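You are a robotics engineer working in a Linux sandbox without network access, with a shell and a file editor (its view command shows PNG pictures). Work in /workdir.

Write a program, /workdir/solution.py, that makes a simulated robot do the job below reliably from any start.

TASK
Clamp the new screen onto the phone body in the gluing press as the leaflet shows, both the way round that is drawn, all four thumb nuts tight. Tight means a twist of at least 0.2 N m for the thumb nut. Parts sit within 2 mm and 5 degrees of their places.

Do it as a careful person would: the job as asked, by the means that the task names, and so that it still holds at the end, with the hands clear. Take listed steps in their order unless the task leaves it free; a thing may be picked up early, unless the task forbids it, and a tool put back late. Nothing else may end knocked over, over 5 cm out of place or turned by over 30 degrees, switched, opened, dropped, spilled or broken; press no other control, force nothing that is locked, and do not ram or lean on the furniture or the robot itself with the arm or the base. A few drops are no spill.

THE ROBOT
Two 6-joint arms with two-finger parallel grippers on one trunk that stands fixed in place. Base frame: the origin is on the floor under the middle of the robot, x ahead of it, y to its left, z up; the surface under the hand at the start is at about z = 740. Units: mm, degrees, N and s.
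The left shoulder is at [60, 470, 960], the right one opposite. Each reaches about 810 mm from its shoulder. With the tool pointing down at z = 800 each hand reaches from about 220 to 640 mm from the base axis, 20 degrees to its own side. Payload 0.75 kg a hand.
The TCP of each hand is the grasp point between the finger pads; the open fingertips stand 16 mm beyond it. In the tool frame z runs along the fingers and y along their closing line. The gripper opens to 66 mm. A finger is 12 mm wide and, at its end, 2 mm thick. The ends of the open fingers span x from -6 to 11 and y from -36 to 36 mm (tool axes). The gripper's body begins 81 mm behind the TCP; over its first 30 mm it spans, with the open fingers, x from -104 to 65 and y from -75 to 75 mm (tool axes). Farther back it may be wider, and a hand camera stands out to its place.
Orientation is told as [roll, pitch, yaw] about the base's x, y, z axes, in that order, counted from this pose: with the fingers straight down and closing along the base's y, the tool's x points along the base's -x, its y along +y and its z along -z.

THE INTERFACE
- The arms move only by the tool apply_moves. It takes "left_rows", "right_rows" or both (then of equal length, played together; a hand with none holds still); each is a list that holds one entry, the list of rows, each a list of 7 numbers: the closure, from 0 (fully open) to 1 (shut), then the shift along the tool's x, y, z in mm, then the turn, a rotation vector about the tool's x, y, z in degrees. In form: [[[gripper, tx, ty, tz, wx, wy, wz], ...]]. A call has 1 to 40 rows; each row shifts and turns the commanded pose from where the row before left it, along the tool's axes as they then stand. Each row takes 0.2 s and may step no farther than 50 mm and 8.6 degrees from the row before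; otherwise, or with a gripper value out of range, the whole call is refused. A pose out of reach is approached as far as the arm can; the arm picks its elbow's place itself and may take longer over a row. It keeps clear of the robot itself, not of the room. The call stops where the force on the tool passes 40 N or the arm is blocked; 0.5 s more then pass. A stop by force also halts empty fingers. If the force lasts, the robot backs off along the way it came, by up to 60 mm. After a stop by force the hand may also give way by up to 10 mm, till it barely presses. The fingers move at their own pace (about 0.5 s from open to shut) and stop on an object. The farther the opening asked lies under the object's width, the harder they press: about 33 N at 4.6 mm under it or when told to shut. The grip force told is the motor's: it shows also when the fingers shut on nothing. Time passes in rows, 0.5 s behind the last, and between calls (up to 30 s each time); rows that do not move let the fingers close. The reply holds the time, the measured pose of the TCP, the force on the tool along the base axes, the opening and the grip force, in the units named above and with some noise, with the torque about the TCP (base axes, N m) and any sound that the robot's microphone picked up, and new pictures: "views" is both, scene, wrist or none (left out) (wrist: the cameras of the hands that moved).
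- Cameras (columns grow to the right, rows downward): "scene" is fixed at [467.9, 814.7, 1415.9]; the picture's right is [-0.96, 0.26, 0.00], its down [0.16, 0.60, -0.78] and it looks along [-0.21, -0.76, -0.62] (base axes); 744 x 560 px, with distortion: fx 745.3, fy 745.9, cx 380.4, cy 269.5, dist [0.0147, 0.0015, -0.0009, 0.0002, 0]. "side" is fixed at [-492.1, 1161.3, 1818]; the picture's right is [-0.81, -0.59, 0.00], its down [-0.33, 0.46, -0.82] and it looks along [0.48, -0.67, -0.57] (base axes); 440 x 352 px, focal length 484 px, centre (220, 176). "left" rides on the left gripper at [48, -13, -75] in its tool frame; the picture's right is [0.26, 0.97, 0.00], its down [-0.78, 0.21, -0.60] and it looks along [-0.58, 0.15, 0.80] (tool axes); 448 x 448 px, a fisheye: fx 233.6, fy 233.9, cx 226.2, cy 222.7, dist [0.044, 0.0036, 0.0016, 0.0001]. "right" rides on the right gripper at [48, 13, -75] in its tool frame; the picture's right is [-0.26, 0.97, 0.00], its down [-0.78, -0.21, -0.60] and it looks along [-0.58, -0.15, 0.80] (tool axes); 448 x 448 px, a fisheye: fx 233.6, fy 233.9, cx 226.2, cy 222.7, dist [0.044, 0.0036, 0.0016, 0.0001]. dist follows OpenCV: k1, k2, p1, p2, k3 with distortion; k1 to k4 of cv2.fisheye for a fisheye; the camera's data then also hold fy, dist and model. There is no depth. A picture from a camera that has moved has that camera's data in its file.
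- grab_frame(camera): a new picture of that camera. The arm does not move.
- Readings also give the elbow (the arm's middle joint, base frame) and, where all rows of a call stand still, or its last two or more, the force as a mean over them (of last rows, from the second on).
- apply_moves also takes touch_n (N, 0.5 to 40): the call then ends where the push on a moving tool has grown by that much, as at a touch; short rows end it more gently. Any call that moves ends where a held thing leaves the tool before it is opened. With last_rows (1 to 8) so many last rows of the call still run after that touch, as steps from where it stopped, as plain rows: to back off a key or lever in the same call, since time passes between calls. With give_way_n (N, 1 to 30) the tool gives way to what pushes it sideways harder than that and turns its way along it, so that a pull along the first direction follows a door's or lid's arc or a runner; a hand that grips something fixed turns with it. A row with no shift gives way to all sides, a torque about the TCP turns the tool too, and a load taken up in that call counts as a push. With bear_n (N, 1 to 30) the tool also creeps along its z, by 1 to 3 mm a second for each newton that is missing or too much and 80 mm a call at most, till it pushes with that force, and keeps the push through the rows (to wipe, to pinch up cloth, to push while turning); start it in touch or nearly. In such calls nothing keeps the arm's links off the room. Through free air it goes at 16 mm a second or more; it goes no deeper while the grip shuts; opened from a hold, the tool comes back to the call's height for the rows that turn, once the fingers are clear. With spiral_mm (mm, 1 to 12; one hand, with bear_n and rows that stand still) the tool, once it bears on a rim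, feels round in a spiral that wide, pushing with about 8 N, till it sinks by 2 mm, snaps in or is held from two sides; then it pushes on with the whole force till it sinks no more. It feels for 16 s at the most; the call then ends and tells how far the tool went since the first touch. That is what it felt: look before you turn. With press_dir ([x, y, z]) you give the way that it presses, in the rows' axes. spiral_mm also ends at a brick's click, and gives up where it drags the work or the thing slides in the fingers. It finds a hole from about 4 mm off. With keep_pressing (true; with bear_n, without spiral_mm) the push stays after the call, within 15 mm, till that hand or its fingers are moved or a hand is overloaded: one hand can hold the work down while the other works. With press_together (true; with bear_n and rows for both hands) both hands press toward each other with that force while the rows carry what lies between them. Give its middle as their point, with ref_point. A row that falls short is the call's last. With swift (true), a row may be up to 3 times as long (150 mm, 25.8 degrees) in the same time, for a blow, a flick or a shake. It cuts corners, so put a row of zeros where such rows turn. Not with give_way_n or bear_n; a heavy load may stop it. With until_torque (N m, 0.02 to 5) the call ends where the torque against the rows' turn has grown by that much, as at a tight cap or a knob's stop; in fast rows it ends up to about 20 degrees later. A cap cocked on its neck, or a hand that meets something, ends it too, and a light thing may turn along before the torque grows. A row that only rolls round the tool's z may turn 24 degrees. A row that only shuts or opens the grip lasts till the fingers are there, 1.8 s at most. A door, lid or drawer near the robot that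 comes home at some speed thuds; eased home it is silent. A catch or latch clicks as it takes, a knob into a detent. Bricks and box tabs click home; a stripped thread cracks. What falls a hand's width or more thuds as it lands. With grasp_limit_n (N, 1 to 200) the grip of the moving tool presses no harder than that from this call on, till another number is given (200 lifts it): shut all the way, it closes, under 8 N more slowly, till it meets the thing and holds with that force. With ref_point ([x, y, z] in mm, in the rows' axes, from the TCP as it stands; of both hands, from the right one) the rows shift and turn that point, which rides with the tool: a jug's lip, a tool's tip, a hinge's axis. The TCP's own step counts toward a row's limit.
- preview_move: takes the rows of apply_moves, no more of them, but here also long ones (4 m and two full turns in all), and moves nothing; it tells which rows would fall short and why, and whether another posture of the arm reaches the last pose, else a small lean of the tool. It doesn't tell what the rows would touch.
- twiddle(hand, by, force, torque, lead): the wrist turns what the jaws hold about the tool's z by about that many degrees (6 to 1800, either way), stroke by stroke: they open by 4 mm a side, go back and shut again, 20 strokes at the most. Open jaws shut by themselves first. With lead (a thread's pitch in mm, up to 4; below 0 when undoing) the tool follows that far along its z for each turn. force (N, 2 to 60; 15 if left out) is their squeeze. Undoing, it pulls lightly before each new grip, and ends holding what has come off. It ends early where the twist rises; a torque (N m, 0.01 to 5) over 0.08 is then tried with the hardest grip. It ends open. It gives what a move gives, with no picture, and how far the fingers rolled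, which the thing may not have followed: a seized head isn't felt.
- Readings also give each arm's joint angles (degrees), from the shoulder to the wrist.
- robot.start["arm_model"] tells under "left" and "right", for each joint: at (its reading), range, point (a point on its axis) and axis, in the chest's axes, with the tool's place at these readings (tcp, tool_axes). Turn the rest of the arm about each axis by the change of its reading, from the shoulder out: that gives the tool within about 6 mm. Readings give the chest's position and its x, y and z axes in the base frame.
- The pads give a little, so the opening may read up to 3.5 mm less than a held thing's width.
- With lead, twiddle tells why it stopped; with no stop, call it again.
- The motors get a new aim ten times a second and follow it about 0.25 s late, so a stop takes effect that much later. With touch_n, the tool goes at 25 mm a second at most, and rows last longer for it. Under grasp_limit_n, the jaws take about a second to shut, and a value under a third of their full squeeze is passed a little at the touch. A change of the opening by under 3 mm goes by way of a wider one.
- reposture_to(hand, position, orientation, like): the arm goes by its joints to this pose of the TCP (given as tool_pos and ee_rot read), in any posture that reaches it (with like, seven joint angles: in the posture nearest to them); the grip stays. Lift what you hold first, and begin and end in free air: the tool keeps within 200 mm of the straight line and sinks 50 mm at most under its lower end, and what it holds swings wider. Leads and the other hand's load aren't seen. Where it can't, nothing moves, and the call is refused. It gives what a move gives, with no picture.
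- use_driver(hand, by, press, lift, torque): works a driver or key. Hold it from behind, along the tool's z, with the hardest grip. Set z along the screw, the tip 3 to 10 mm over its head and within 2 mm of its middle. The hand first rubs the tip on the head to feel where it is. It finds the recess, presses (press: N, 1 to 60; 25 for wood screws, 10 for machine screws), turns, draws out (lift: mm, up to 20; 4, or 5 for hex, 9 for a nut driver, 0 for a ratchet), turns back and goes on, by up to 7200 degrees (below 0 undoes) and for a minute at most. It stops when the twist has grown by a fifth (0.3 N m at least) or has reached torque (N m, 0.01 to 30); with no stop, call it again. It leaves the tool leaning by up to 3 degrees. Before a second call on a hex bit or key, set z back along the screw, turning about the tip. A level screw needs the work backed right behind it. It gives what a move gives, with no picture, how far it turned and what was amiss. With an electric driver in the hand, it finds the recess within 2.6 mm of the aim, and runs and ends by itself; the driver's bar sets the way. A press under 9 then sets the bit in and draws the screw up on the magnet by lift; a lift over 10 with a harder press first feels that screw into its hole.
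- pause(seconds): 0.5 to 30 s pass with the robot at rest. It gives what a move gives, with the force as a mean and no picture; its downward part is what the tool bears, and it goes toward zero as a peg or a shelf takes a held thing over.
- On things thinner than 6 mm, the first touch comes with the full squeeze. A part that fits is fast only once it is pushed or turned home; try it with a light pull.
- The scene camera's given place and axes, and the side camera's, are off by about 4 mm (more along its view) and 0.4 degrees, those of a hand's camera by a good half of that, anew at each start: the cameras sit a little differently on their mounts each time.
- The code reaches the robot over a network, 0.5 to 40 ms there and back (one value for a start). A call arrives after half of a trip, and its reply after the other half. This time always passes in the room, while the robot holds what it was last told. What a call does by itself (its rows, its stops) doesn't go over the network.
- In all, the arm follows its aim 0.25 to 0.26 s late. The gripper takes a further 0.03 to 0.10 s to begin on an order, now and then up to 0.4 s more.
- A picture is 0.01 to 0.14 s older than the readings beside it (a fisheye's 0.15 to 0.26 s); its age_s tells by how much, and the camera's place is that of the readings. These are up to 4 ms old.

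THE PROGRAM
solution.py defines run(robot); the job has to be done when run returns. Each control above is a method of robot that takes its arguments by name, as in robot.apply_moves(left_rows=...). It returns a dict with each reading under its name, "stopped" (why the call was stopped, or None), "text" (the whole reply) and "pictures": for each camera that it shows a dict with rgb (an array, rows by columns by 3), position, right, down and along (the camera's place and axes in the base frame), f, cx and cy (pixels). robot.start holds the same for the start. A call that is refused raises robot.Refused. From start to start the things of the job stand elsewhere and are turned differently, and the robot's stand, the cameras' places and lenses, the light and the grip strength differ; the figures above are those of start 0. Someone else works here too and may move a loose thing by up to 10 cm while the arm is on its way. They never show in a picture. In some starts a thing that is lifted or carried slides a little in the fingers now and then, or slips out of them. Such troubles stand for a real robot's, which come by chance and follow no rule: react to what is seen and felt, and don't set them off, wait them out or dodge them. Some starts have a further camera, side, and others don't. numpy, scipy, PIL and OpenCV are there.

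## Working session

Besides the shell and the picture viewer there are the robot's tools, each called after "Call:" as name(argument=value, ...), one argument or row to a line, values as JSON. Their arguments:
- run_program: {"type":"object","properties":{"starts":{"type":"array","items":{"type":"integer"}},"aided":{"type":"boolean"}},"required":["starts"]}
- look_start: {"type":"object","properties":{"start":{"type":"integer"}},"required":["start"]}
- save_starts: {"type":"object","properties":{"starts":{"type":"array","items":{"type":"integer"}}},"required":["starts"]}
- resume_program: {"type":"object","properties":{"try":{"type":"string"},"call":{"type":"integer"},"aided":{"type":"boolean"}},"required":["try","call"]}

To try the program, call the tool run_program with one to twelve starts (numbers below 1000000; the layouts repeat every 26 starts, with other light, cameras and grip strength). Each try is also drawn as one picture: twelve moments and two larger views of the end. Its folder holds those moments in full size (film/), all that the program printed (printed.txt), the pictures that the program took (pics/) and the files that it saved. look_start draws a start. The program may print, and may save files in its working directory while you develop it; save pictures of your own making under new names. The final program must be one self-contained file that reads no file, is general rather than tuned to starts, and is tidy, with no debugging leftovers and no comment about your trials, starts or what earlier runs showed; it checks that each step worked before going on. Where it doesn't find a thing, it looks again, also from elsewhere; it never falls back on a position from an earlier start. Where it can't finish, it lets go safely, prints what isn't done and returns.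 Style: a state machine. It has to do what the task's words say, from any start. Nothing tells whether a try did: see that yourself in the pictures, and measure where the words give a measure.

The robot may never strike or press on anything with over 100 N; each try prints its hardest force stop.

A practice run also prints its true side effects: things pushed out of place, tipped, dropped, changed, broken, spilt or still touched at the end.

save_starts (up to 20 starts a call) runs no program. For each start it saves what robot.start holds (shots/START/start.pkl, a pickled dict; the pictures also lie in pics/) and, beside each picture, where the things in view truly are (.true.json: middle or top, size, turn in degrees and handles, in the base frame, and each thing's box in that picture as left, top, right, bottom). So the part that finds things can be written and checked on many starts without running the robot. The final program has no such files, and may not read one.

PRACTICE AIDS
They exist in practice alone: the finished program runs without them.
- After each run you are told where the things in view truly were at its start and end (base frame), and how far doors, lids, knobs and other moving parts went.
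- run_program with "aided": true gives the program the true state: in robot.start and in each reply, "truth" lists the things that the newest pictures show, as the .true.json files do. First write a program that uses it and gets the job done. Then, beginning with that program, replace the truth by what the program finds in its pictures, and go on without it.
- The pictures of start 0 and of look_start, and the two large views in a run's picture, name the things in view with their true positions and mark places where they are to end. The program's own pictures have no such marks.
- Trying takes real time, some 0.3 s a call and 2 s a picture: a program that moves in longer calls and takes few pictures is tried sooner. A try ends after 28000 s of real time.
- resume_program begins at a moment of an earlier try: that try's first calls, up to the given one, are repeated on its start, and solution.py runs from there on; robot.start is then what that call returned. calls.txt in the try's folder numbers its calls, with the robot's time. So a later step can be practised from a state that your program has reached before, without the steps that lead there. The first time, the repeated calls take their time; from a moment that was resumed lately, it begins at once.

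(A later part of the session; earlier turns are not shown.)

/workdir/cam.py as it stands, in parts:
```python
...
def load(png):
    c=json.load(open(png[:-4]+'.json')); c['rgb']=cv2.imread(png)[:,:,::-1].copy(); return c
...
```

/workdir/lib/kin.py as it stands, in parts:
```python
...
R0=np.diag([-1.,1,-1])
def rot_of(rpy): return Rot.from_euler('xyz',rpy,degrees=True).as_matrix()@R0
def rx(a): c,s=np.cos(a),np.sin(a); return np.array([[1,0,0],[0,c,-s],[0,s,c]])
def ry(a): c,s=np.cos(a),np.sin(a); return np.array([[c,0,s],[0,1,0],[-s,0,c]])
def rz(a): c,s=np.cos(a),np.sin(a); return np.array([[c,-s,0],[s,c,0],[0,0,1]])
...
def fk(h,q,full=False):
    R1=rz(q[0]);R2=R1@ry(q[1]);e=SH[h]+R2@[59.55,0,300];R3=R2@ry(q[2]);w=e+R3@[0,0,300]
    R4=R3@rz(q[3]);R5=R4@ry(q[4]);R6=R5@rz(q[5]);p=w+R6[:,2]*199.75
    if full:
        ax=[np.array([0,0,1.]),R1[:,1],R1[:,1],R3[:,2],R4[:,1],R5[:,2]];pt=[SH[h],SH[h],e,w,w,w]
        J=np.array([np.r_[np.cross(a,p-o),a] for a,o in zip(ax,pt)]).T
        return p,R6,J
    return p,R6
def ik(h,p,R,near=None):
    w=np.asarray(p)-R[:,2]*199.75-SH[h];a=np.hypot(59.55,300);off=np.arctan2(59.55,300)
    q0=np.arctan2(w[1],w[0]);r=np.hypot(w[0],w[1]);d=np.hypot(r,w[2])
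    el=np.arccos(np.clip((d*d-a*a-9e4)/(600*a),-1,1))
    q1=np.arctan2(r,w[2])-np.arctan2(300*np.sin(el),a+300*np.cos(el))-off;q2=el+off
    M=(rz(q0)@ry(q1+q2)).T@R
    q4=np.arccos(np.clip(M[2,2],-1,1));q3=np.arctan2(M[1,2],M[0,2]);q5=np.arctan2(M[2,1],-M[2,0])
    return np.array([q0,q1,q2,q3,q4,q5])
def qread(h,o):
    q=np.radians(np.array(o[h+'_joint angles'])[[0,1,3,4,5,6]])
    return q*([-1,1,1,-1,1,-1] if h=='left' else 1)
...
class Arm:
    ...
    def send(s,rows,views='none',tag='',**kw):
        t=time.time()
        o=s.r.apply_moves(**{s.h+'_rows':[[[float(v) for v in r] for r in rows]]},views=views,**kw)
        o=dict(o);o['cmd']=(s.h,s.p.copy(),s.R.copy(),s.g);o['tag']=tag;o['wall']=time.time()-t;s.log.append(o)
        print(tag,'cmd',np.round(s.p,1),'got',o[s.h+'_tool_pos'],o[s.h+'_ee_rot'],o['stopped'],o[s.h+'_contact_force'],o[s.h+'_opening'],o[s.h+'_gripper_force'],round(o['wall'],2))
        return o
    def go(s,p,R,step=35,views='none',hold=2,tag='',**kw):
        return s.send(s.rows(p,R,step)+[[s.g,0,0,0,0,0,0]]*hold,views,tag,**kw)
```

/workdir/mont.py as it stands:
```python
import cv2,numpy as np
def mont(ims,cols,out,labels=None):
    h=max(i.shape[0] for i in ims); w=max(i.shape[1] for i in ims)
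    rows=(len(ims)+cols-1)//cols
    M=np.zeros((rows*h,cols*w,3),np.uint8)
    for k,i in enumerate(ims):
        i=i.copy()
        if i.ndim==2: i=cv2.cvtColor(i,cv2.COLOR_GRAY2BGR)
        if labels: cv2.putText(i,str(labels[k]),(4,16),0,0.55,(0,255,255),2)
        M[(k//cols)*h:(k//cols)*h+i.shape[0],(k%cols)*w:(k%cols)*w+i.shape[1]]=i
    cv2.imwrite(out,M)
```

```bash
cd /workdir; cat > t2.py <<'E'
import sys; sys.path.insert(0,'lib')
from kin import *
np.set_printoptions(precision=2,suppress=True,linewidth=180)
for st in (0,1):
  L=pickle.load(open(f'runs/004_start{st}/log.pkl','rb'))
  print('wall',sum(o.get('wall',0) for o in L))
  A=[];B=[]
  q0=None
  for i,o in enumerate(L[1:]):
    h,p,R,g=o['cmd'];qc=ik(h,p,R);q=ik(h,o[h+'_tool_pos'],rot_of(o[h+'_ee_rot']))
    if o['tag']=='': q0=qc
    _,_,J=fk(h,q,True)
    F=o.get(h+'_mean force',o[h+'_contact_force'])
    tau=J.T@np.r_[np.array(F)/1000,o[h+'_moment']]
    A.append(np.degrees(qc-q));B.append(tau)
    if st==0 and i<50 or o['tag']=='pause': print(o['tag'],np.degrees(qc-q0),np.degrees(qc-q),tau,np.degrees(q-qread(h,o)))
  A=np.array(A);B=np.array(B)
  for j in range(6): 
    k=np.polyfit(A[:,j],B[:,j],1);print(j,k,np.std(B[:,j]-np.polyval(k,A[:,j])),A[:,j].min(),A[:,j].max())
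E
python3 t2.py
```

```text
wall 274.69182777404785
 [0. 0. 0. 0. 0. 0.] [ 0.11 -0.26  0.39 -0.08 -0.48  0.12] [ 0.04  0.5   1.34  0.01  1.03 -0.01] [-0.05 -0.01  0.01  0.08 -0.05 -0.06]
j0 [0.4 0.  0.  0.  0.  0. ] [ 0.19 -0.27  0.42 -0.07 -0.23  0.1 ] [-0.08  0.34  1.    0.05  0.82  0.02] [-0.03 -0.1   0.08  0.07 -0.11 -0.14]
j0 [ 0.8 -0.   0.   0.  -0.  -0. ] [ 0.1  -0.36  0.58  0.21 -0.3   0.07] [ 0.02 -0.19  0.    0.01  0.08  0.01] [-0.04 -0.01 -0.08 -0.01  0.06 -0.1 ]
j0 [ 1.2  0.   0.  -0.   0.  -0. ] [ 0.12 -0.34  0.51  0.21 -0.25  0.08] [-0.12  0.07  0.46 -0.07  0.37  0.  ] [-0.05 -0.03 -0.01 -0.01  0.01 -0.11]
j0 [1.6 0.  0.  0.  0.  0. ] [ 0.11 -0.35  0.54  0.21 -0.26 -0.03] [-0.03  0.04 -0.05 -0.05 -0.08  0.01] [ 0.05 -0.01 -0.03 -0.01  0.02 -0.01]
j0 [2. 0. 0. 0. 0. 0.] [ 0.14 -0.32  0.46  0.21 -0.21  0.01] [-0.03 -0.17 -0.12 -0.01 -0.06  0.01] [ 0.02 -0.05  0.04 -0.01 -0.02 -0.04]
j0 [3. 0. 0. 0. 0. 0.] [ 0.08 -0.31  0.44  0.21 -0.35  0.04] [0.04 0.13 0.51 0.02 0.33 0.  ] [-0.02 -0.05  0.06 -0.01 -0.09 -0.08]
j0 [ 2.6 -0.   0.  -0.  -0.   0. ] [-0.21 -0.31  0.46  0.21 -0.36  0.06] [ 0.2   0.33  0.84  0.02  0.53 -0.01] [-0.03 -0.06  0.14 -0.01 -0.17 -0.09]
j0 [ 2.2 -0.   0.  -0.  -0.   0. ] [-0.07 -0.29  0.02  0.07  0.06  0.11] [-0.02 -0.18 -0.46 -0.03 -0.3   0.  ] [ 0.04 -0.08  0.18  0.03 -0.2  -0.05]
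j0 [ 1.8  0.   0.  -0.   0.  -0. ] [-0.14 -0.31  0.09  0.21 -0.14 -0.08] [0.11 0.24 0.36 0.   0.21 0.  ] [ 0.   -0.06  0.11 -0.01 -0.1  -0.06]
j0 [ 1.4  0.   0.  -0.   0.   0. ] [-0.14 -0.35  0.15  0.14 -0.08  0.13] [ 0.14 -0.51 -0.99 -0.   -0.57  0.03] [ 0.01 -0.01 -0.05  0.06 -0.05 -0.07]
j0 [ 1. -0.  0.  0. -0.  0.] [-0.08 -0.31  0.1  -0.   -0.07  0.12] [-0.    0.05 -0.01 -0.03 -0.01 -0.03] [ 0.04 -0.05  0.    0.   -0.07 -0.06]
j0 [ 0.6  0.   0.  -0.   0.   0. ] [-0.28 -0.34  0.12  0.28 -0.07  0.07] [-0.05 -0.18 -0.5  -0.02 -0.38  0.01] [-0.06 -0.03 -0.02  0.02 -0.07 -0.11]
j0 [ 0.2  0.   0.  -0.   0.   0. ] [-0.06 -0.33 -0.1   0.07 -0.06  0.12] [-0.1  -0.35 -1.07 -0.07 -0.74  0.02] [ 0.03 -0.03  0.    0.03  0.03 -0.06]
j0 [-0.2  0.   0.  -0.   0.   0. ] [-0.22 -0.34 -0.15  0.07 -0.01  0.17] [-0.03 -0.29 -1.17  0.06 -0.84 -0.02] [-0.02  0.07 -0.05  0.03  0.07 -0.1 ]
j0 [-1.  0.  0. -0.  0.  0.] [-0.16 -0.27 -0.26  0.14  0.1   0.12] [ 0.04  0.07 -0.21  0.04 -0.21  0.01] [ 0.02 -0.    0.06 -0.04 -0.04 -0.05]
j0 [ 0.  0.  0. -0.  0.  0.] [-0.02 -0.26 -0.27  0.14  0.11 -0.15] [ 0.   -0.19 -0.76  0.01 -0.55 -0.04] [-0.01 -0.01  0.08  0.06 -0.04 -0.09]
j1 [ 0.   0.4  0.   0.  -0.   0. ] [-0.    0.14 -0.25  0.06  0.02 -0.12] [-0.11  0.52  0.92 -0.04  0.5   0.01] [-0.03 -0.    0.05  0.04 -0.05 -0.12]
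j1 [ 0.   0.8 -0.   0.   0.   0. ] [-0.01  0.55 -0.32  0.14  0.28 -0.13] [-0.05 -0.21  0.22  0.01  0.24  0.02] [-0.03 -0.02  0.12  0.06 -0.11 -0.1 ]
j1 [ 0.   1.2 -0.   0.   0.   0. ] [-0.03  0.67 -0.16  0.06  0.19 -0.15] [ 0.02 -0.46 -0.12 -0.03  0.13 -0.02] [-0.    0.06 -0.04 -0.06 -0.03 -0.09]
j1 [ 0.   1.6  0.   0.  -0.   0. ] [ 0.01  0.35 -0.23 -0.02 -0.07 -0.09] [0.2  0.64 1.69 0.1  1.16 0.01] [-0.05 -0.02  0.03  0.02 -0.06 -0.14]
j1 [ 0.  2.  0. -0.  0. -0.] [-0.01  0.2   0.05  0.04 -0.15 -0.14] [-0.13  0.49  1.35  0.01  0.94  0.02] [-0.02  0.04 -0.04  0.06  0.02 -0.1 ]
j1 [ 0.  3. -0. -0.  0. -0.] [-0.    0.05  0.2   0.1  -0.22 -0.16] [-0.06  0.63  1.63 -0.04  1.1   0.  ] [-0.03 -0.01 -0.    0.   -0.01 -0.07]
j1 [ 0.   2.6 -0.  -0.   0.   0. ] [-0.   -0.28  0.33  0.1  -0.14 -0.16] [-0.08 -0.12  0.08 -0.05  0.08  0.  ] [-0.03 -0.09  0.17 -0.   -0.19 -0.08]
j1 [-0.   2.2  0.   0.  -0.   0. ] [ 0.   -0.72  0.5   0.1  -0.41 -0.15] [-0.04  0.03 -0.29 -0.01 -0.24 -0.01] [-0.04 -0.05  0.1   0.   -0.03 -0.09]
j1 [-0.   1.8  0.  -0.  -0.   0. ] [-0.   -1.12  0.5   0.1  -0.27 -0.15] [ 0.01 -0.06 -1.11 -0.05 -0.9  -0.04] [-0.03 -0.05 -0.   -0.   -0.06 -0.08]
j1 [-0.   1.4  0.  -0.   0.   0. ] [ 0.01 -1.48  0.45  0.1  -0.26 -0.14] [-0.35 -0.09 -1.32 -0.15 -1.19 -0.01] [-0.05  0.01  0.05 -0.   -0.08 -0.1 ]
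j1 [ 0.  1.  0. -0.  0.  0.] [-0.   -1.44  0.32  0.11 -0.15 -0.15] [-0.07 -0.18 -1.58 -0.03 -1.3  -0.02] [-0.03 -0.03 -0.02 -0.01 -0.09 -0.09]
j1 [-0.   0.6 -0.   0.   0.   0. ] [-0.04 -1.36  0.29  0.11 -0.17 -0.17] [-0.1   0.07 -1.45 -0.01 -1.28 -0.  ] [ 0.   -0.01  0.01 -0.01 -0.06 -0.06]
j1 [-0.   0.2  0.  -0.   0.   0. ] [-0.01 -1.4   0.16  0.12  0.03 -0.14] [ 0.18  0.07 -1.34  0.09 -1.24  0.01] [-0.03 -0.07  0.04 -0.02 -0.06 -0.09]
j1 [-0.  -0.2  0.   0.   0.   0. ] [-0.   -1.41  0.24  0.13 -0.16 -0.13] [-0.03  0.24 -1.12 -0.03 -1.05 -0.01] [-0.03  0.05 -0.04 -0.03  0.02 -0.1 ]
j1 [-0. -1.  0. -0. -0.  0.] [-0.01 -1.24  0.17  0.07 -0.15 -0.12] [ 0.12  0.01 -1.52 -0.   -1.31 -0.03] [-0.03 -0.03  0.03  0.03  0.01 -0.11]
j1 [ 0.  0.  0. -0.  0.  0.] [-0.01 -0.22  0.12  0.29 -0.05 -0.17] [0.   0.36 0.54 0.03 0.27 0.  ] [-0.02 -0.05  0.09  0.01 -0.09 -0.07]
j2 [0.  0.  0.4 0.  0.  0. ] [-0.01 -0.22  0.51  0.29 -0.03 -0.17] [ 0.03 -0.27 -0.29 -0.02 -0.12  0.01] [-0.02 -0.05  0.1   0.01 -0.11 -0.07]
j2 [0.  0.  0.8 0.  0.  0. ] [-0.04 -0.18  0.64  0.13 -0.23 -0.16] [ 0.12 -0.01  0.08  0.01 -0.01 -0.04] [ 0.   -0.08  0.06  0.07 -0.11 -0.07]
j2 [0.  0.  1.2 0.  0.  0. ] [-0.02 -0.17  0.22  0.13  0.02 -0.05] [-0.01 -0.39 -0.74 -0.03 -0.51 -0.01] [-0.01 -0.09  0.08  0.07 -0.05 -0.08]
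j2 [ 0.  -0.   1.6 -0.   0.   0. ] [-0.   -0.27  0.71  0.2  -0.19 -0.05] [ 0.11 -0.41 -0.66  0.08 -0.47 -0.  ] [-0.03  0.   -0.01  0.    0.05 -0.09]
j2 [0. 0. 2. 0. 0. 0.] [ 0.03 -0.23  0.56 -0.02 -0.17  0.02] [ 0.12 -0.46 -0.84 -0.02 -0.53  0.  ] [-0.07 -0.04 -0.06  0.12  0.04 -0.06]
j2 [ 0. -0.  3.  0.  0.  0.] [ 0.01 -0.19  1.01 -0.03 -0.22 -0.01] [ 0.11 -0.56 -0.66  0.06 -0.34  0.02] [-0.05 -0.07  0.09  0.13 -0.11 -0.03]
j2 [ 0.   0.   2.6 -0.   0.   0. ] [ 0.02 -0.21  0.46 -0.03 -0.2  -0.  ] [-0.12 -0.37 -0.56 -0.03 -0.22  0.01] [-0.06 -0.06  0.04  0.13 -0.04 -0.04]
j2 [-0.  -0.   2.2 -0.  -0.   0. ] [ 0.02 -0.26  0.53  0.04 -0.55 -0.02] [-0.07  0.62  1.52 -0.07  0.95  0.01] [-0.05 -0.   -0.03 -0.04  0.01 -0.02]
j2 [ 0.  -0.   1.8 -0.   0.   0. ] [-0.01 -0.24  0.07  0.04 -0.23 -0.04] [-0.03  0.15  0.18  0.02  0.09  0.02] [-0.02 -0.03  0.03  0.06 -0.01  0.01]
j2 [-0.  -0.   1.4 -0.   0.   0. ] [-0.01 -0.13 -0.49  0.04 -0.03 -0.03] [-0.02  0.34  0.47 -0.01  0.27 -0.  ] [-0.03 -0.13  0.29  0.06 -0.21 -0.  ]
j2 [0. 0. 1. 0. 0. 0.] [-0.01 -0.29 -0.33  0.05 -0.29 -0.04] [-0.02  0.74  1.16 -0.04  0.69  0.04] [-0.02  0.02 -0.07  0.05  0.05  0.  ]
j2 [0.  0.  0.6 0.  0.  0. ] [ 0.04 -0.25 -0.07 -0.01 -0.21  0.04] [-0.08  0.24  0.66 -0.03  0.5  -0.05] [-0.07 -0.02  0.08  0.11 -0.02 -0.07]
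j2 [0.  0.  0.2 0.  0.  0. ] [ 0.   -0.31 -0.09  0.06 -0.18 -0.01] [-0.24  0.42  0.67 -0.08  0.41  0.03] [-0.04  0.04 -0.11  0.04  0.05 -0.03]
j2 [ 0.   0.  -0.2 -0.   0.   0. ] [ 0.   -0.18 -0.48  0.07 -0.04 -0.01] [ 0.03  0.48  0.84 -0.05  0.55 -0.02] [-0.04 -0.08  0.18  0.03 -0.2  -0.03]
j2 [ 0. -0. -1. -0. -0.  0.] [ 0.01 -0.26  0.02  0.22 -0.26 -0.03] [-0.15  0.56  1.33  0.02  0.86  0.  ] [-0.04 -0.   -0.01  0.08  0.02 -0.1 ]
j2 [ 0.  0.  0. -0.  0.  0.] [-0.   -0.31  0.57  0.07 -0.32 -0.01] [-0.1  -0.31 -0.56 -0.06 -0.27 -0.03] [-0.03  0.05 -0.06  0.03 -0.01 -0.12]
j3 [0.  0.  0.  0.4 0.  0. ] [-0.1  -0.2   0.2   0.47 -0.08 -0.11] [-0.02 -0.49 -0.77 -0.03 -0.42 -0.06] [-0.03 -0.07  0.1   0.03 -0.16 -0.02]
pause [ 0.  0.  0. -0.  0.  0.] [-0.04 -0.27 -0.16 -0.    0.14  0.46] [-0.05 -0.36 -0.96  0.01 -0.65 -0.01] [ 0.    0.    0.06  0.   -0.08  0.  ]
pause [ 0.  0.  0. -0.  0.  0.] [ 0.07  0.19 -0.32  0.23  0.39  0.14] [ 0.   -0.06 -0.35 -0.01 -0.15 -0.03] [-0.01 -0.05  0.    0.07 -0.11 -0.17]
0 [-0.11 -0.01] 0.08910303518710147 -0.3327944301378366 0.37592053494908945
1 [-0.15  0.  ] 0.27452360810594706 -1.4782059509634573 0.6743009840502238
2 [-0.31 -0.04] 0.6594314878015123 -0.5098969953397939 1.0122273842122294
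3 [-0.03 -0.  ] 0.043718525481140205 -0.1547662573789318 0.7197202704999345
4 [-0.4  -0.03] 0.4283302936066854 -0.7152291533329976 0.7579744268683773
5 [-0.01 -0.01] 0.0224057655833669 -0.5839925786465745 0.4946116810019616
wall 267.7210705280304
pause [ 0.  0.  0. -0.  0.  0.] [-0.05 -0.3   0.16  0.21 -0.07  0.11] [ 0.02 -0.2  -0.42 -0.06 -0.24 -0.02] [ 0.01 -0.06  0.05  0.09 -0.07 -0.05]
pause [ 0.  0.  0. -0.  0.  0.] [ 0.02  0.05 -0.12  0.61  0.05 -0.44] [-0.01  0.09  0.44  0.02  0.15 -0.02] [-0.05 -0.02  0.    0.09 -0.07 -0.1 ]
0 [-0.07 -0.01] 0.0868069739594581 -0.3366639991052276 0.20714205386306528
1 [-0.26 -0.03] 0.28129903726554223 -1.8521045422532239 0.5803293898347531
2 [-0.65  0.01] 0.6025821915093234 -0.452187102668706 0.5371456942826586
3 [-0.03  0.02] 0.043875067544921785 0.06877053586011996 0.876688412726123
4 [-0.72 -0.06] 0.3710015001165695 -0.6732565961849585 0.6494562475857915
5 [-0.02 -0.  ] 0.02349384883293758 -0.7332448341418907 0.2911020587983429
```

```bash
cd /workdir; sed -i "s/^        print(tag,'cmd'/        open('moves.txt','a').write(' '.join(map(str,[tag,'cmd',np.round(s.p,1),'got',o[s.h+'_tool_pos'],o[s.h+'_ee_rot'],o['stopped'],o[s.h+'_contact_force'],o[s.h+'_opening'],o[s.h+'_gripper_force'],round(o['wall'],2)]))+'\\\\n')\n        if 0: print(tag,'cmd'/" lib/kin.py
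cat > exp.py <<'E'
def T(yaw,tilt,roll=0): return rz(np.radians(yaw))@ry(np.radians(-tilt))@rx(np.radians(roll))@R0
def run(robot):
    log=[]
    L=Arm(robot,'left',log);Rr=Arm(robot,'right',log)
    tr=robot.start['truth']
    get=lambda n:[np.array(t['centre']) for t in tr if t['name']==n]
    B=get('press base')[0]
    Rr.go([300,-330,980],R0)
    def view(A,p,R,tag): A.go(p,R,views='wrist',hold=3,tag=tag)
    # fingers over a plain background
    L.go([300,150,950],R0)
    P=get('pressure plate')[0]
    for g in (0,.3,.55,.8,1):
        L.g=g; view(L,[P[0]-10,P[1]+80,815],R0,'finger')
    L.g=0
    L.go([380,B[1]+30,880],R0)
    for d,yaw,tilt in [((-40,60,60),0,0),((-40,60,50),-45,0),((-60,0,55),-45,10),((-80,20,40),-45,25),((-30,60,90),-70,0),((-20,100,50),-90,0),((-20,70,50),-90,20),((-20,40,50),-90,-10),((-40,70,45),0,20),((0,70,45),0,15),((-50,100,50),30,0),((-60,20,130),-30,10)]:
        view(L,B+d,T(yaw,tilt),'base')
    L.go([380,B[1]+130,900],R0)
    for n in ('phone body','new screen'):
        c=get(n)[0]
        view(L,c+[-10,-10,45],T(0,0),n);view(L,c+[-20,-20,45],T(45,15),n)
    c=get('silicone pad')[0]
    view(L,c+[0,60,45],T(-90,25),'pad');view(L,c+[-60,0,45],T(0,25),'pad')
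    L.go([300,330,980],R0)
    for c in sorted(get('corner block'),key=lambda c:c[0])[:2]+sorted(get('thumb nut'),key=lambda c:c[0])[:1]+sorted(get('nylon washer'),key=lambda c:c[0])[1:2]:
        Rr.go(c+[0,0,80],R0)
        view(Rr,c+[0,0,40],T(0,0),'small');view(Rr,c+[10,0,36],T(0,-15),'small');view(Rr,c+[-10,-10,36],T(45,25),'small');view(Rr,c+[0,0,38],T(80,0),'small')
    pickle.dump(log,open('log.pkl','wb'))
E
cat lib/kin.py exp.py > solution.py
```

```text
(no output)
```

Call:
run_program(
  starts=[0,3,8,13],
  aided=true,
)

```text
start 0: the program ran to its end; ended at 102 s after 48 calls; force stops 0; side effects: none; picture: runs/005_start0/film.png
truly, at the start (base frame, mm): press base middle [470.0, 66.0, 767.0], turned -87.0 degrees; corner block middle [552.0, -234.0, 748.0], turned -60.0 degrees; nylon washer middle [281.0, -162.0, 755.0], turned -90.0 degrees; corner block middle [430.0, -111.0, 753.0], turned -127.0 degrees; nylon washer middle [347.0, -162.0, 755.0], turned -90.0 degrees; corner block middle [273.0, -104.0, 753.0], turned -167.0 degrees; nylon washer middle [413.0, -162.0, 755.0], turned -90.0 degrees; corner block middle [370.0, -69.0, 752.0], turned 93.0 degrees; nylon washer middle [479.0, -162.0, 755.0], turned -90.0 degrees; silicone pad middle [287.0, 328.0, 755.0], turned 3.0 degrees; silicone pad middle [441.0, 335.0, 755.0], turned 3.0 degrees; phone body middle [445.0, 245.0, 757.0], turned -177.0 degrees; new screen middle [291.0, 238.0, 754.0], turned -177.0 degrees; pressure plate middle [288.0, 75.0, 756.0], turned -78.0 degrees; thumb nut middle [471.0, -260.0, 747.0], turned -70.0 degrees; thumb nut middle [432.0, -209.0, 752.0], turned 49.0 degrees
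truly, at the end (base frame, mm): press base middle [470.0, 66.0, 767.0], turned -87.0 degrees; corner block middle [552.0, -234.0, 748.0], turned -60.0 degrees; nylon washer middle [281.0, -162.0, 755.0], turned -90.0 degrees; corner block middle [430.0, -111.0, 753.0], turned -127.0 degrees; nylon washer middle [347.0, -162.0, 755.0], turned -90.0 degrees; corner block middle [273.0, -104.0, 753.0], turned -167.0 degrees; nylon washer middle [413.0, -162.0, 755.0], turned -90.0 degrees; corner block middle [370.0, -69.0, 752.0], turned 93.0 degrees; nylon washer middle [479.0, -162.0, 755.0], turned -90.0 degrees; silicone pad middle [287.0, 328.0, 755.0], turned 3.0 degrees; silicone pad middle [441.0, 335.0, 755.0], turned 3.0 degrees; phone body middle [445.0, 245.0, 757.0], turned -177.0 degrees; new screen middle [291.0, 238.0, 754.0], turned -177.0 degrees; pressure plate middle [288.0, 75.0, 756.0], turned -78.0 degrees; thumb nut middle [471.0, -260.0, 747.0], turned -70.0 degrees; thumb nut middle [432.0, -209.0, 752.0], turned 49.0 degrees

start 3: the program ran to its end; ended at 100 s after 48 calls; force stops 0; side effects: none; picture: runs/005_start3/film.png
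truly, at the start (base frame, mm): press base middle [465.0, 22.0, 767.0], turned -87.0 degrees; corner block middle [286.0, -277.0, 753.0], turned 137.0 degrees; nylon washer middle [281.0, -212.0, 755.0], turned -90.0 degrees; corner block middle [441.0, -303.0, 748.0], turned -27.0 degrees; nylon washer middle [347.0, -212.0, 755.0], turned -90.0 degrees; corner block middle [359.0, -300.0, 748.0], turned 57.0 degrees; nylon washer middle [413.0, -212.0, 755.0], turned -90.0 degrees; corner block middle [426.0, -128.0, 753.0], turned -29.0 degrees; nylon washer middle [479.0, -212.0, 755.0], turned -90.0 degrees; silicone pad middle [308.0, 275.0, 755.0], turned 0.0 degrees; silicone pad middle [462.0, 275.0, 755.0], turned 0.0 degrees; phone body middle [462.0, 185.0, 757.0], turned -180.0 degrees; new screen middle [308.0, 185.0, 754.0], turned -180.0 degrees; pressure plate middle [267.0, 12.0, 756.0], turned -88.0 degrees; thumb nut middle [617.0, -313.0, 747.0], turned -114.0 degrees; thumb nut middle [552.0, -288.0, 747.0], turned 148.0 degrees
truly, at the end (base frame, mm): press base middle [465.0, 22.0, 767.0], turned -87.0 degrees; corner block middle [286.0, -277.0, 753.0], turned 137.0 degrees; nylon washer middle [281.0, -212.0, 755.0], turned -90.0 degrees; corner block middle [441.0, -303.0, 748.0], turned -27.0 degrees; nylon washer middle [347.0, -212.0, 755.0], turned -90.0 degrees; corner block middle [359.0, -300.0, 748.0], turned 57.0 degrees; nylon washer middle [413.0, -212.0, 755.0], turned -90.0 degrees; corner block middle [426.0, -128.0, 753.0], turned -29.0 degrees; nylon washer middle [479.0, -212.0, 755.0], turned -90.0 degrees; silicone pad middle [308.0, 275.0, 755.0], turned 0.0 degrees; silicone pad middle [462.0, 275.0, 755.0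], turned 0.0 degrees; phone body middle [462.0, 185.0, 757.0], turned -180.0 degrees; new screen middle [308.0, 185.0, 754.0], turned -180.0 degrees; pressure plate middle [267.0, 12.0, 756.0], turned -88.0 degrees; thumb nut middle [617.0, -313.0, 747.0], turned -114.0 degrees; thumb nut middle [552.0, -288.0, 747.0], turned 148.0 degrees

start 8: the program ran to its end; ended at 100 s after 48 calls; force stops 0; side effects: none; picture: runs/005_start8/film.png
truly, at the start (base frame, mm): press base middle [438.0, 117.0, 767.0], turned 92.0 degrees; corner block middle [367.0, -162.0, 753.0], turned -70.0 degrees; nylon washer middle [285.0, -101.0, 755.0], turned -93.0 degrees; corner block middle [619.0, -144.0, 748.0], turned 142.0 degrees; nylon washer middle [351.0, -104.0, 755.0], turned -93.0 degrees; corner block middle [391.0, -64.0, 753.0], turned -167.0 degrees; nylon washer middle [416.0, -107.0, 755.0], turned -93.0 degrees; corner block middle [496.0, -35.0, 753.0], turned -33.0 degrees; nylon washer middle [482.0, -110.0, 755.0], turned -93.0 degrees; silicone pad middle [296.0, 376.0, 755.0], turned -1.0 degrees; silicone pad middle [450.0, 373.0, 755.0], turned -1.0 degrees; phone body middle [449.0, 283.0, 757.0], turned 179.0 degrees; new screen middle [295.0, 286.0, 754.0], turned 179.0 degrees; pressure plate middle [303.0, 120.0, 756.0], turned -90.0 degrees; thumb nut middle [264.0, -204.0, 747.0], turned 13.0 degrees; thumb nut middle [437.0, -69.0, 752.0], turned -180.0 degrees
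truly, at the end (base frame, mm): press base middle [438.0, 117.0, 767.0], turned 92.0 degrees; corner block middle [367.0, -162.0, 753.0], turned -70.0 degrees; nylon washer middle [285.0, -101.0, 755.0], turned -93.0 degrees; corner block middle [619.0, -144.0, 748.0], turned 142.0 degrees; nylon washer middle [351.0, -104.0, 755.0], turned -93.0 degrees; corner block middle [391.0, -64.0, 753.0], turned -167.0 degrees; nylon washer middle [416.0, -107.0, 755.0], turned -93.0 degrees; corner block middle [496.0, -35.0, 753.0], turned -33.0 degrees; nylon washer middle [482.0, -110.0, 755.0], turned -93.0 degrees; silicone pad middle [296.0, 376.0, 755.0], turned -1.0 degrees; silicone pad middle [450.0, 373.0, 755.0], turned -1.0 degrees; phone body middle [449.0, 283.0, 757.0], turned 179.0 degrees; new screen middle [295.0, 286.0, 754.0], turned 179.0 degrees; pressure plate middle [303.0, 120.0, 756.0], turned -90.0 degrees; thumb nut middle [264.0, -204.0, 747.0], turned 13.0 degrees; thumb nut middle [437.0, -69.0, 752.0], turned -180.0 degrees

start 13: the program ran to its end; ended at 98 s after 48 calls; force stops 0; side effects: none; picture: runs/005_start13/film.png
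truly, at the start (base frame, mm): press base middle [463.0, 121.0, 767.0], turned -94.0 degrees; corner block middle [270.0, -193.0, 748.0], turned -136.0 degrees; nylon washer middle [281.0, -112.0, 755.0], turned -90.0 degrees; corner block middle [310.0, -68.0, 753.0], turned 107.0 degrees; nylon washer middle [347.0, -112.0, 755.0], turned -90.0 degrees; corner block middle [396.0, -32.0, 753.0], turned -33.0 degrees; nylon washer middle [413.0, -112.0, 755.0], turned -90.0 degrees; corner block middle [463.0, -58.0, 753.0], turned 64.0 degrees; nylon washer middle [479.0, -112.0, 755.0], turned -90.0 degrees; silicone pad middle [308.0, 375.0, 755.0], turned 0.0 degrees; silicone pad middle [462.0, 375.0, 755.0], turned 0.0 degrees; phone body middle [462.0, 285.0, 757.0], turned -180.0 degrees; new screen middle [308.0, 285.0, 754.0], turned -180.0 degrees; pressure plate middle [300.0, 102.0, 756.0], turned -87.0 degrees; thumb nut middle [431.0, -165.0, 752.0], turned -39.0 degrees; thumb nut middle [349.0, -204.0, 747.0], turned -87.0 degrees
truly, at the end (base frame, mm): press base middle [463.0, 121.0, 767.0], turned -94.0 degrees; corner block middle [270.0, -193.0, 748.0], turned -136.0 degrees; nylon washer middle [281.0, -112.0, 755.0], turned -90.0 degrees; corner block middle [310.0, -68.0, 753.0], turned 107.0 degrees; nylon washer middle [347.0, -112.0, 755.0], turned -90.0 degrees; corner block middle [396.0, -32.0, 753.0], turned -33.0 degrees; nylon washer middle [413.0, -112.0, 755.0], turned -90.0 degrees; corner block middle [463.0, -58.0, 753.0], turned 64.0 degrees; nylon washer middle [479.0, -112.0, 755.0], turned -90.0 degrees; silicone pad middle [308.0, 375.0, 755.0], turned 0.0 degrees; silicone pad middle [462.0, 375.0, 755.0],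 turned 0.0 degrees; phone body middle [462.0, 285.0, 757.0], turned -180.0 degrees; new screen middle [308.0, 285.0, 754.0], turned -180.0 degrees; pressure plate middle [300.0, 102.0, 756.0], turned -87.0 degrees; thumb nut middle [431.0, -165.0, 752.0], turned -39.0 degrees; thumb nut middle [349.0, -204.0, 747.0], turned -87.0 degrees
```

```bash
ls /workdir/runs
```

```text
003_start0
004_start0
004_start1
005_start0
005_start13
005_start3
005_start8
```

```bash
cd /workdir; python3 -c "
import pickle,cv2,numpy as np
from mont import *
for s in (0,3,8,13):
    L=pickle.load(open(f'runs/005_start{s}/log.pkl','rb'))
    print(sum(o['wall'] for o in L))
L=pickle.load(open(f'runs/005_start13/log.pkl','rb'))
P=[(i,o) for i,o in enumerate(L) if o.get('pictures')]
im=[list(o['pictures'].values())[0]['rgb'][:,:,::-1] for i,o in P]
mont(im[:20],5,'v/a.png',[i for i,o in P[:20]])
mont(im[20:],5,'v/b.png',[i for i,o in P[20:]])
"; ls -l --time-style=full-iso runs/005*/log.pkl; df -h /workdir | tail -1
```

```text
175.46364331245422
179.39806985855103
176.14075994491577
174.8696529865265
-rw-r--r-- 1 agent agent 23715245 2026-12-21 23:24:56.307816336 +0000 runs/005_start0/log.pkl
-rw-r--r-- 1 agent agent 23715882 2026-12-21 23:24:56.419816340 +0000 runs/005_start13/log.pkl
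-rw-r--r-- 1 agent agent 23715578 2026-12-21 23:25:00.875816494 +0000 runs/005_start3/log.pkl
-rw-r--r-- 1 agent agent 23715874 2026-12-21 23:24:55.919816323 +0000 runs/005_start8/log.pkl
/dev/vda        252G  1.8G   80G   3% /
```

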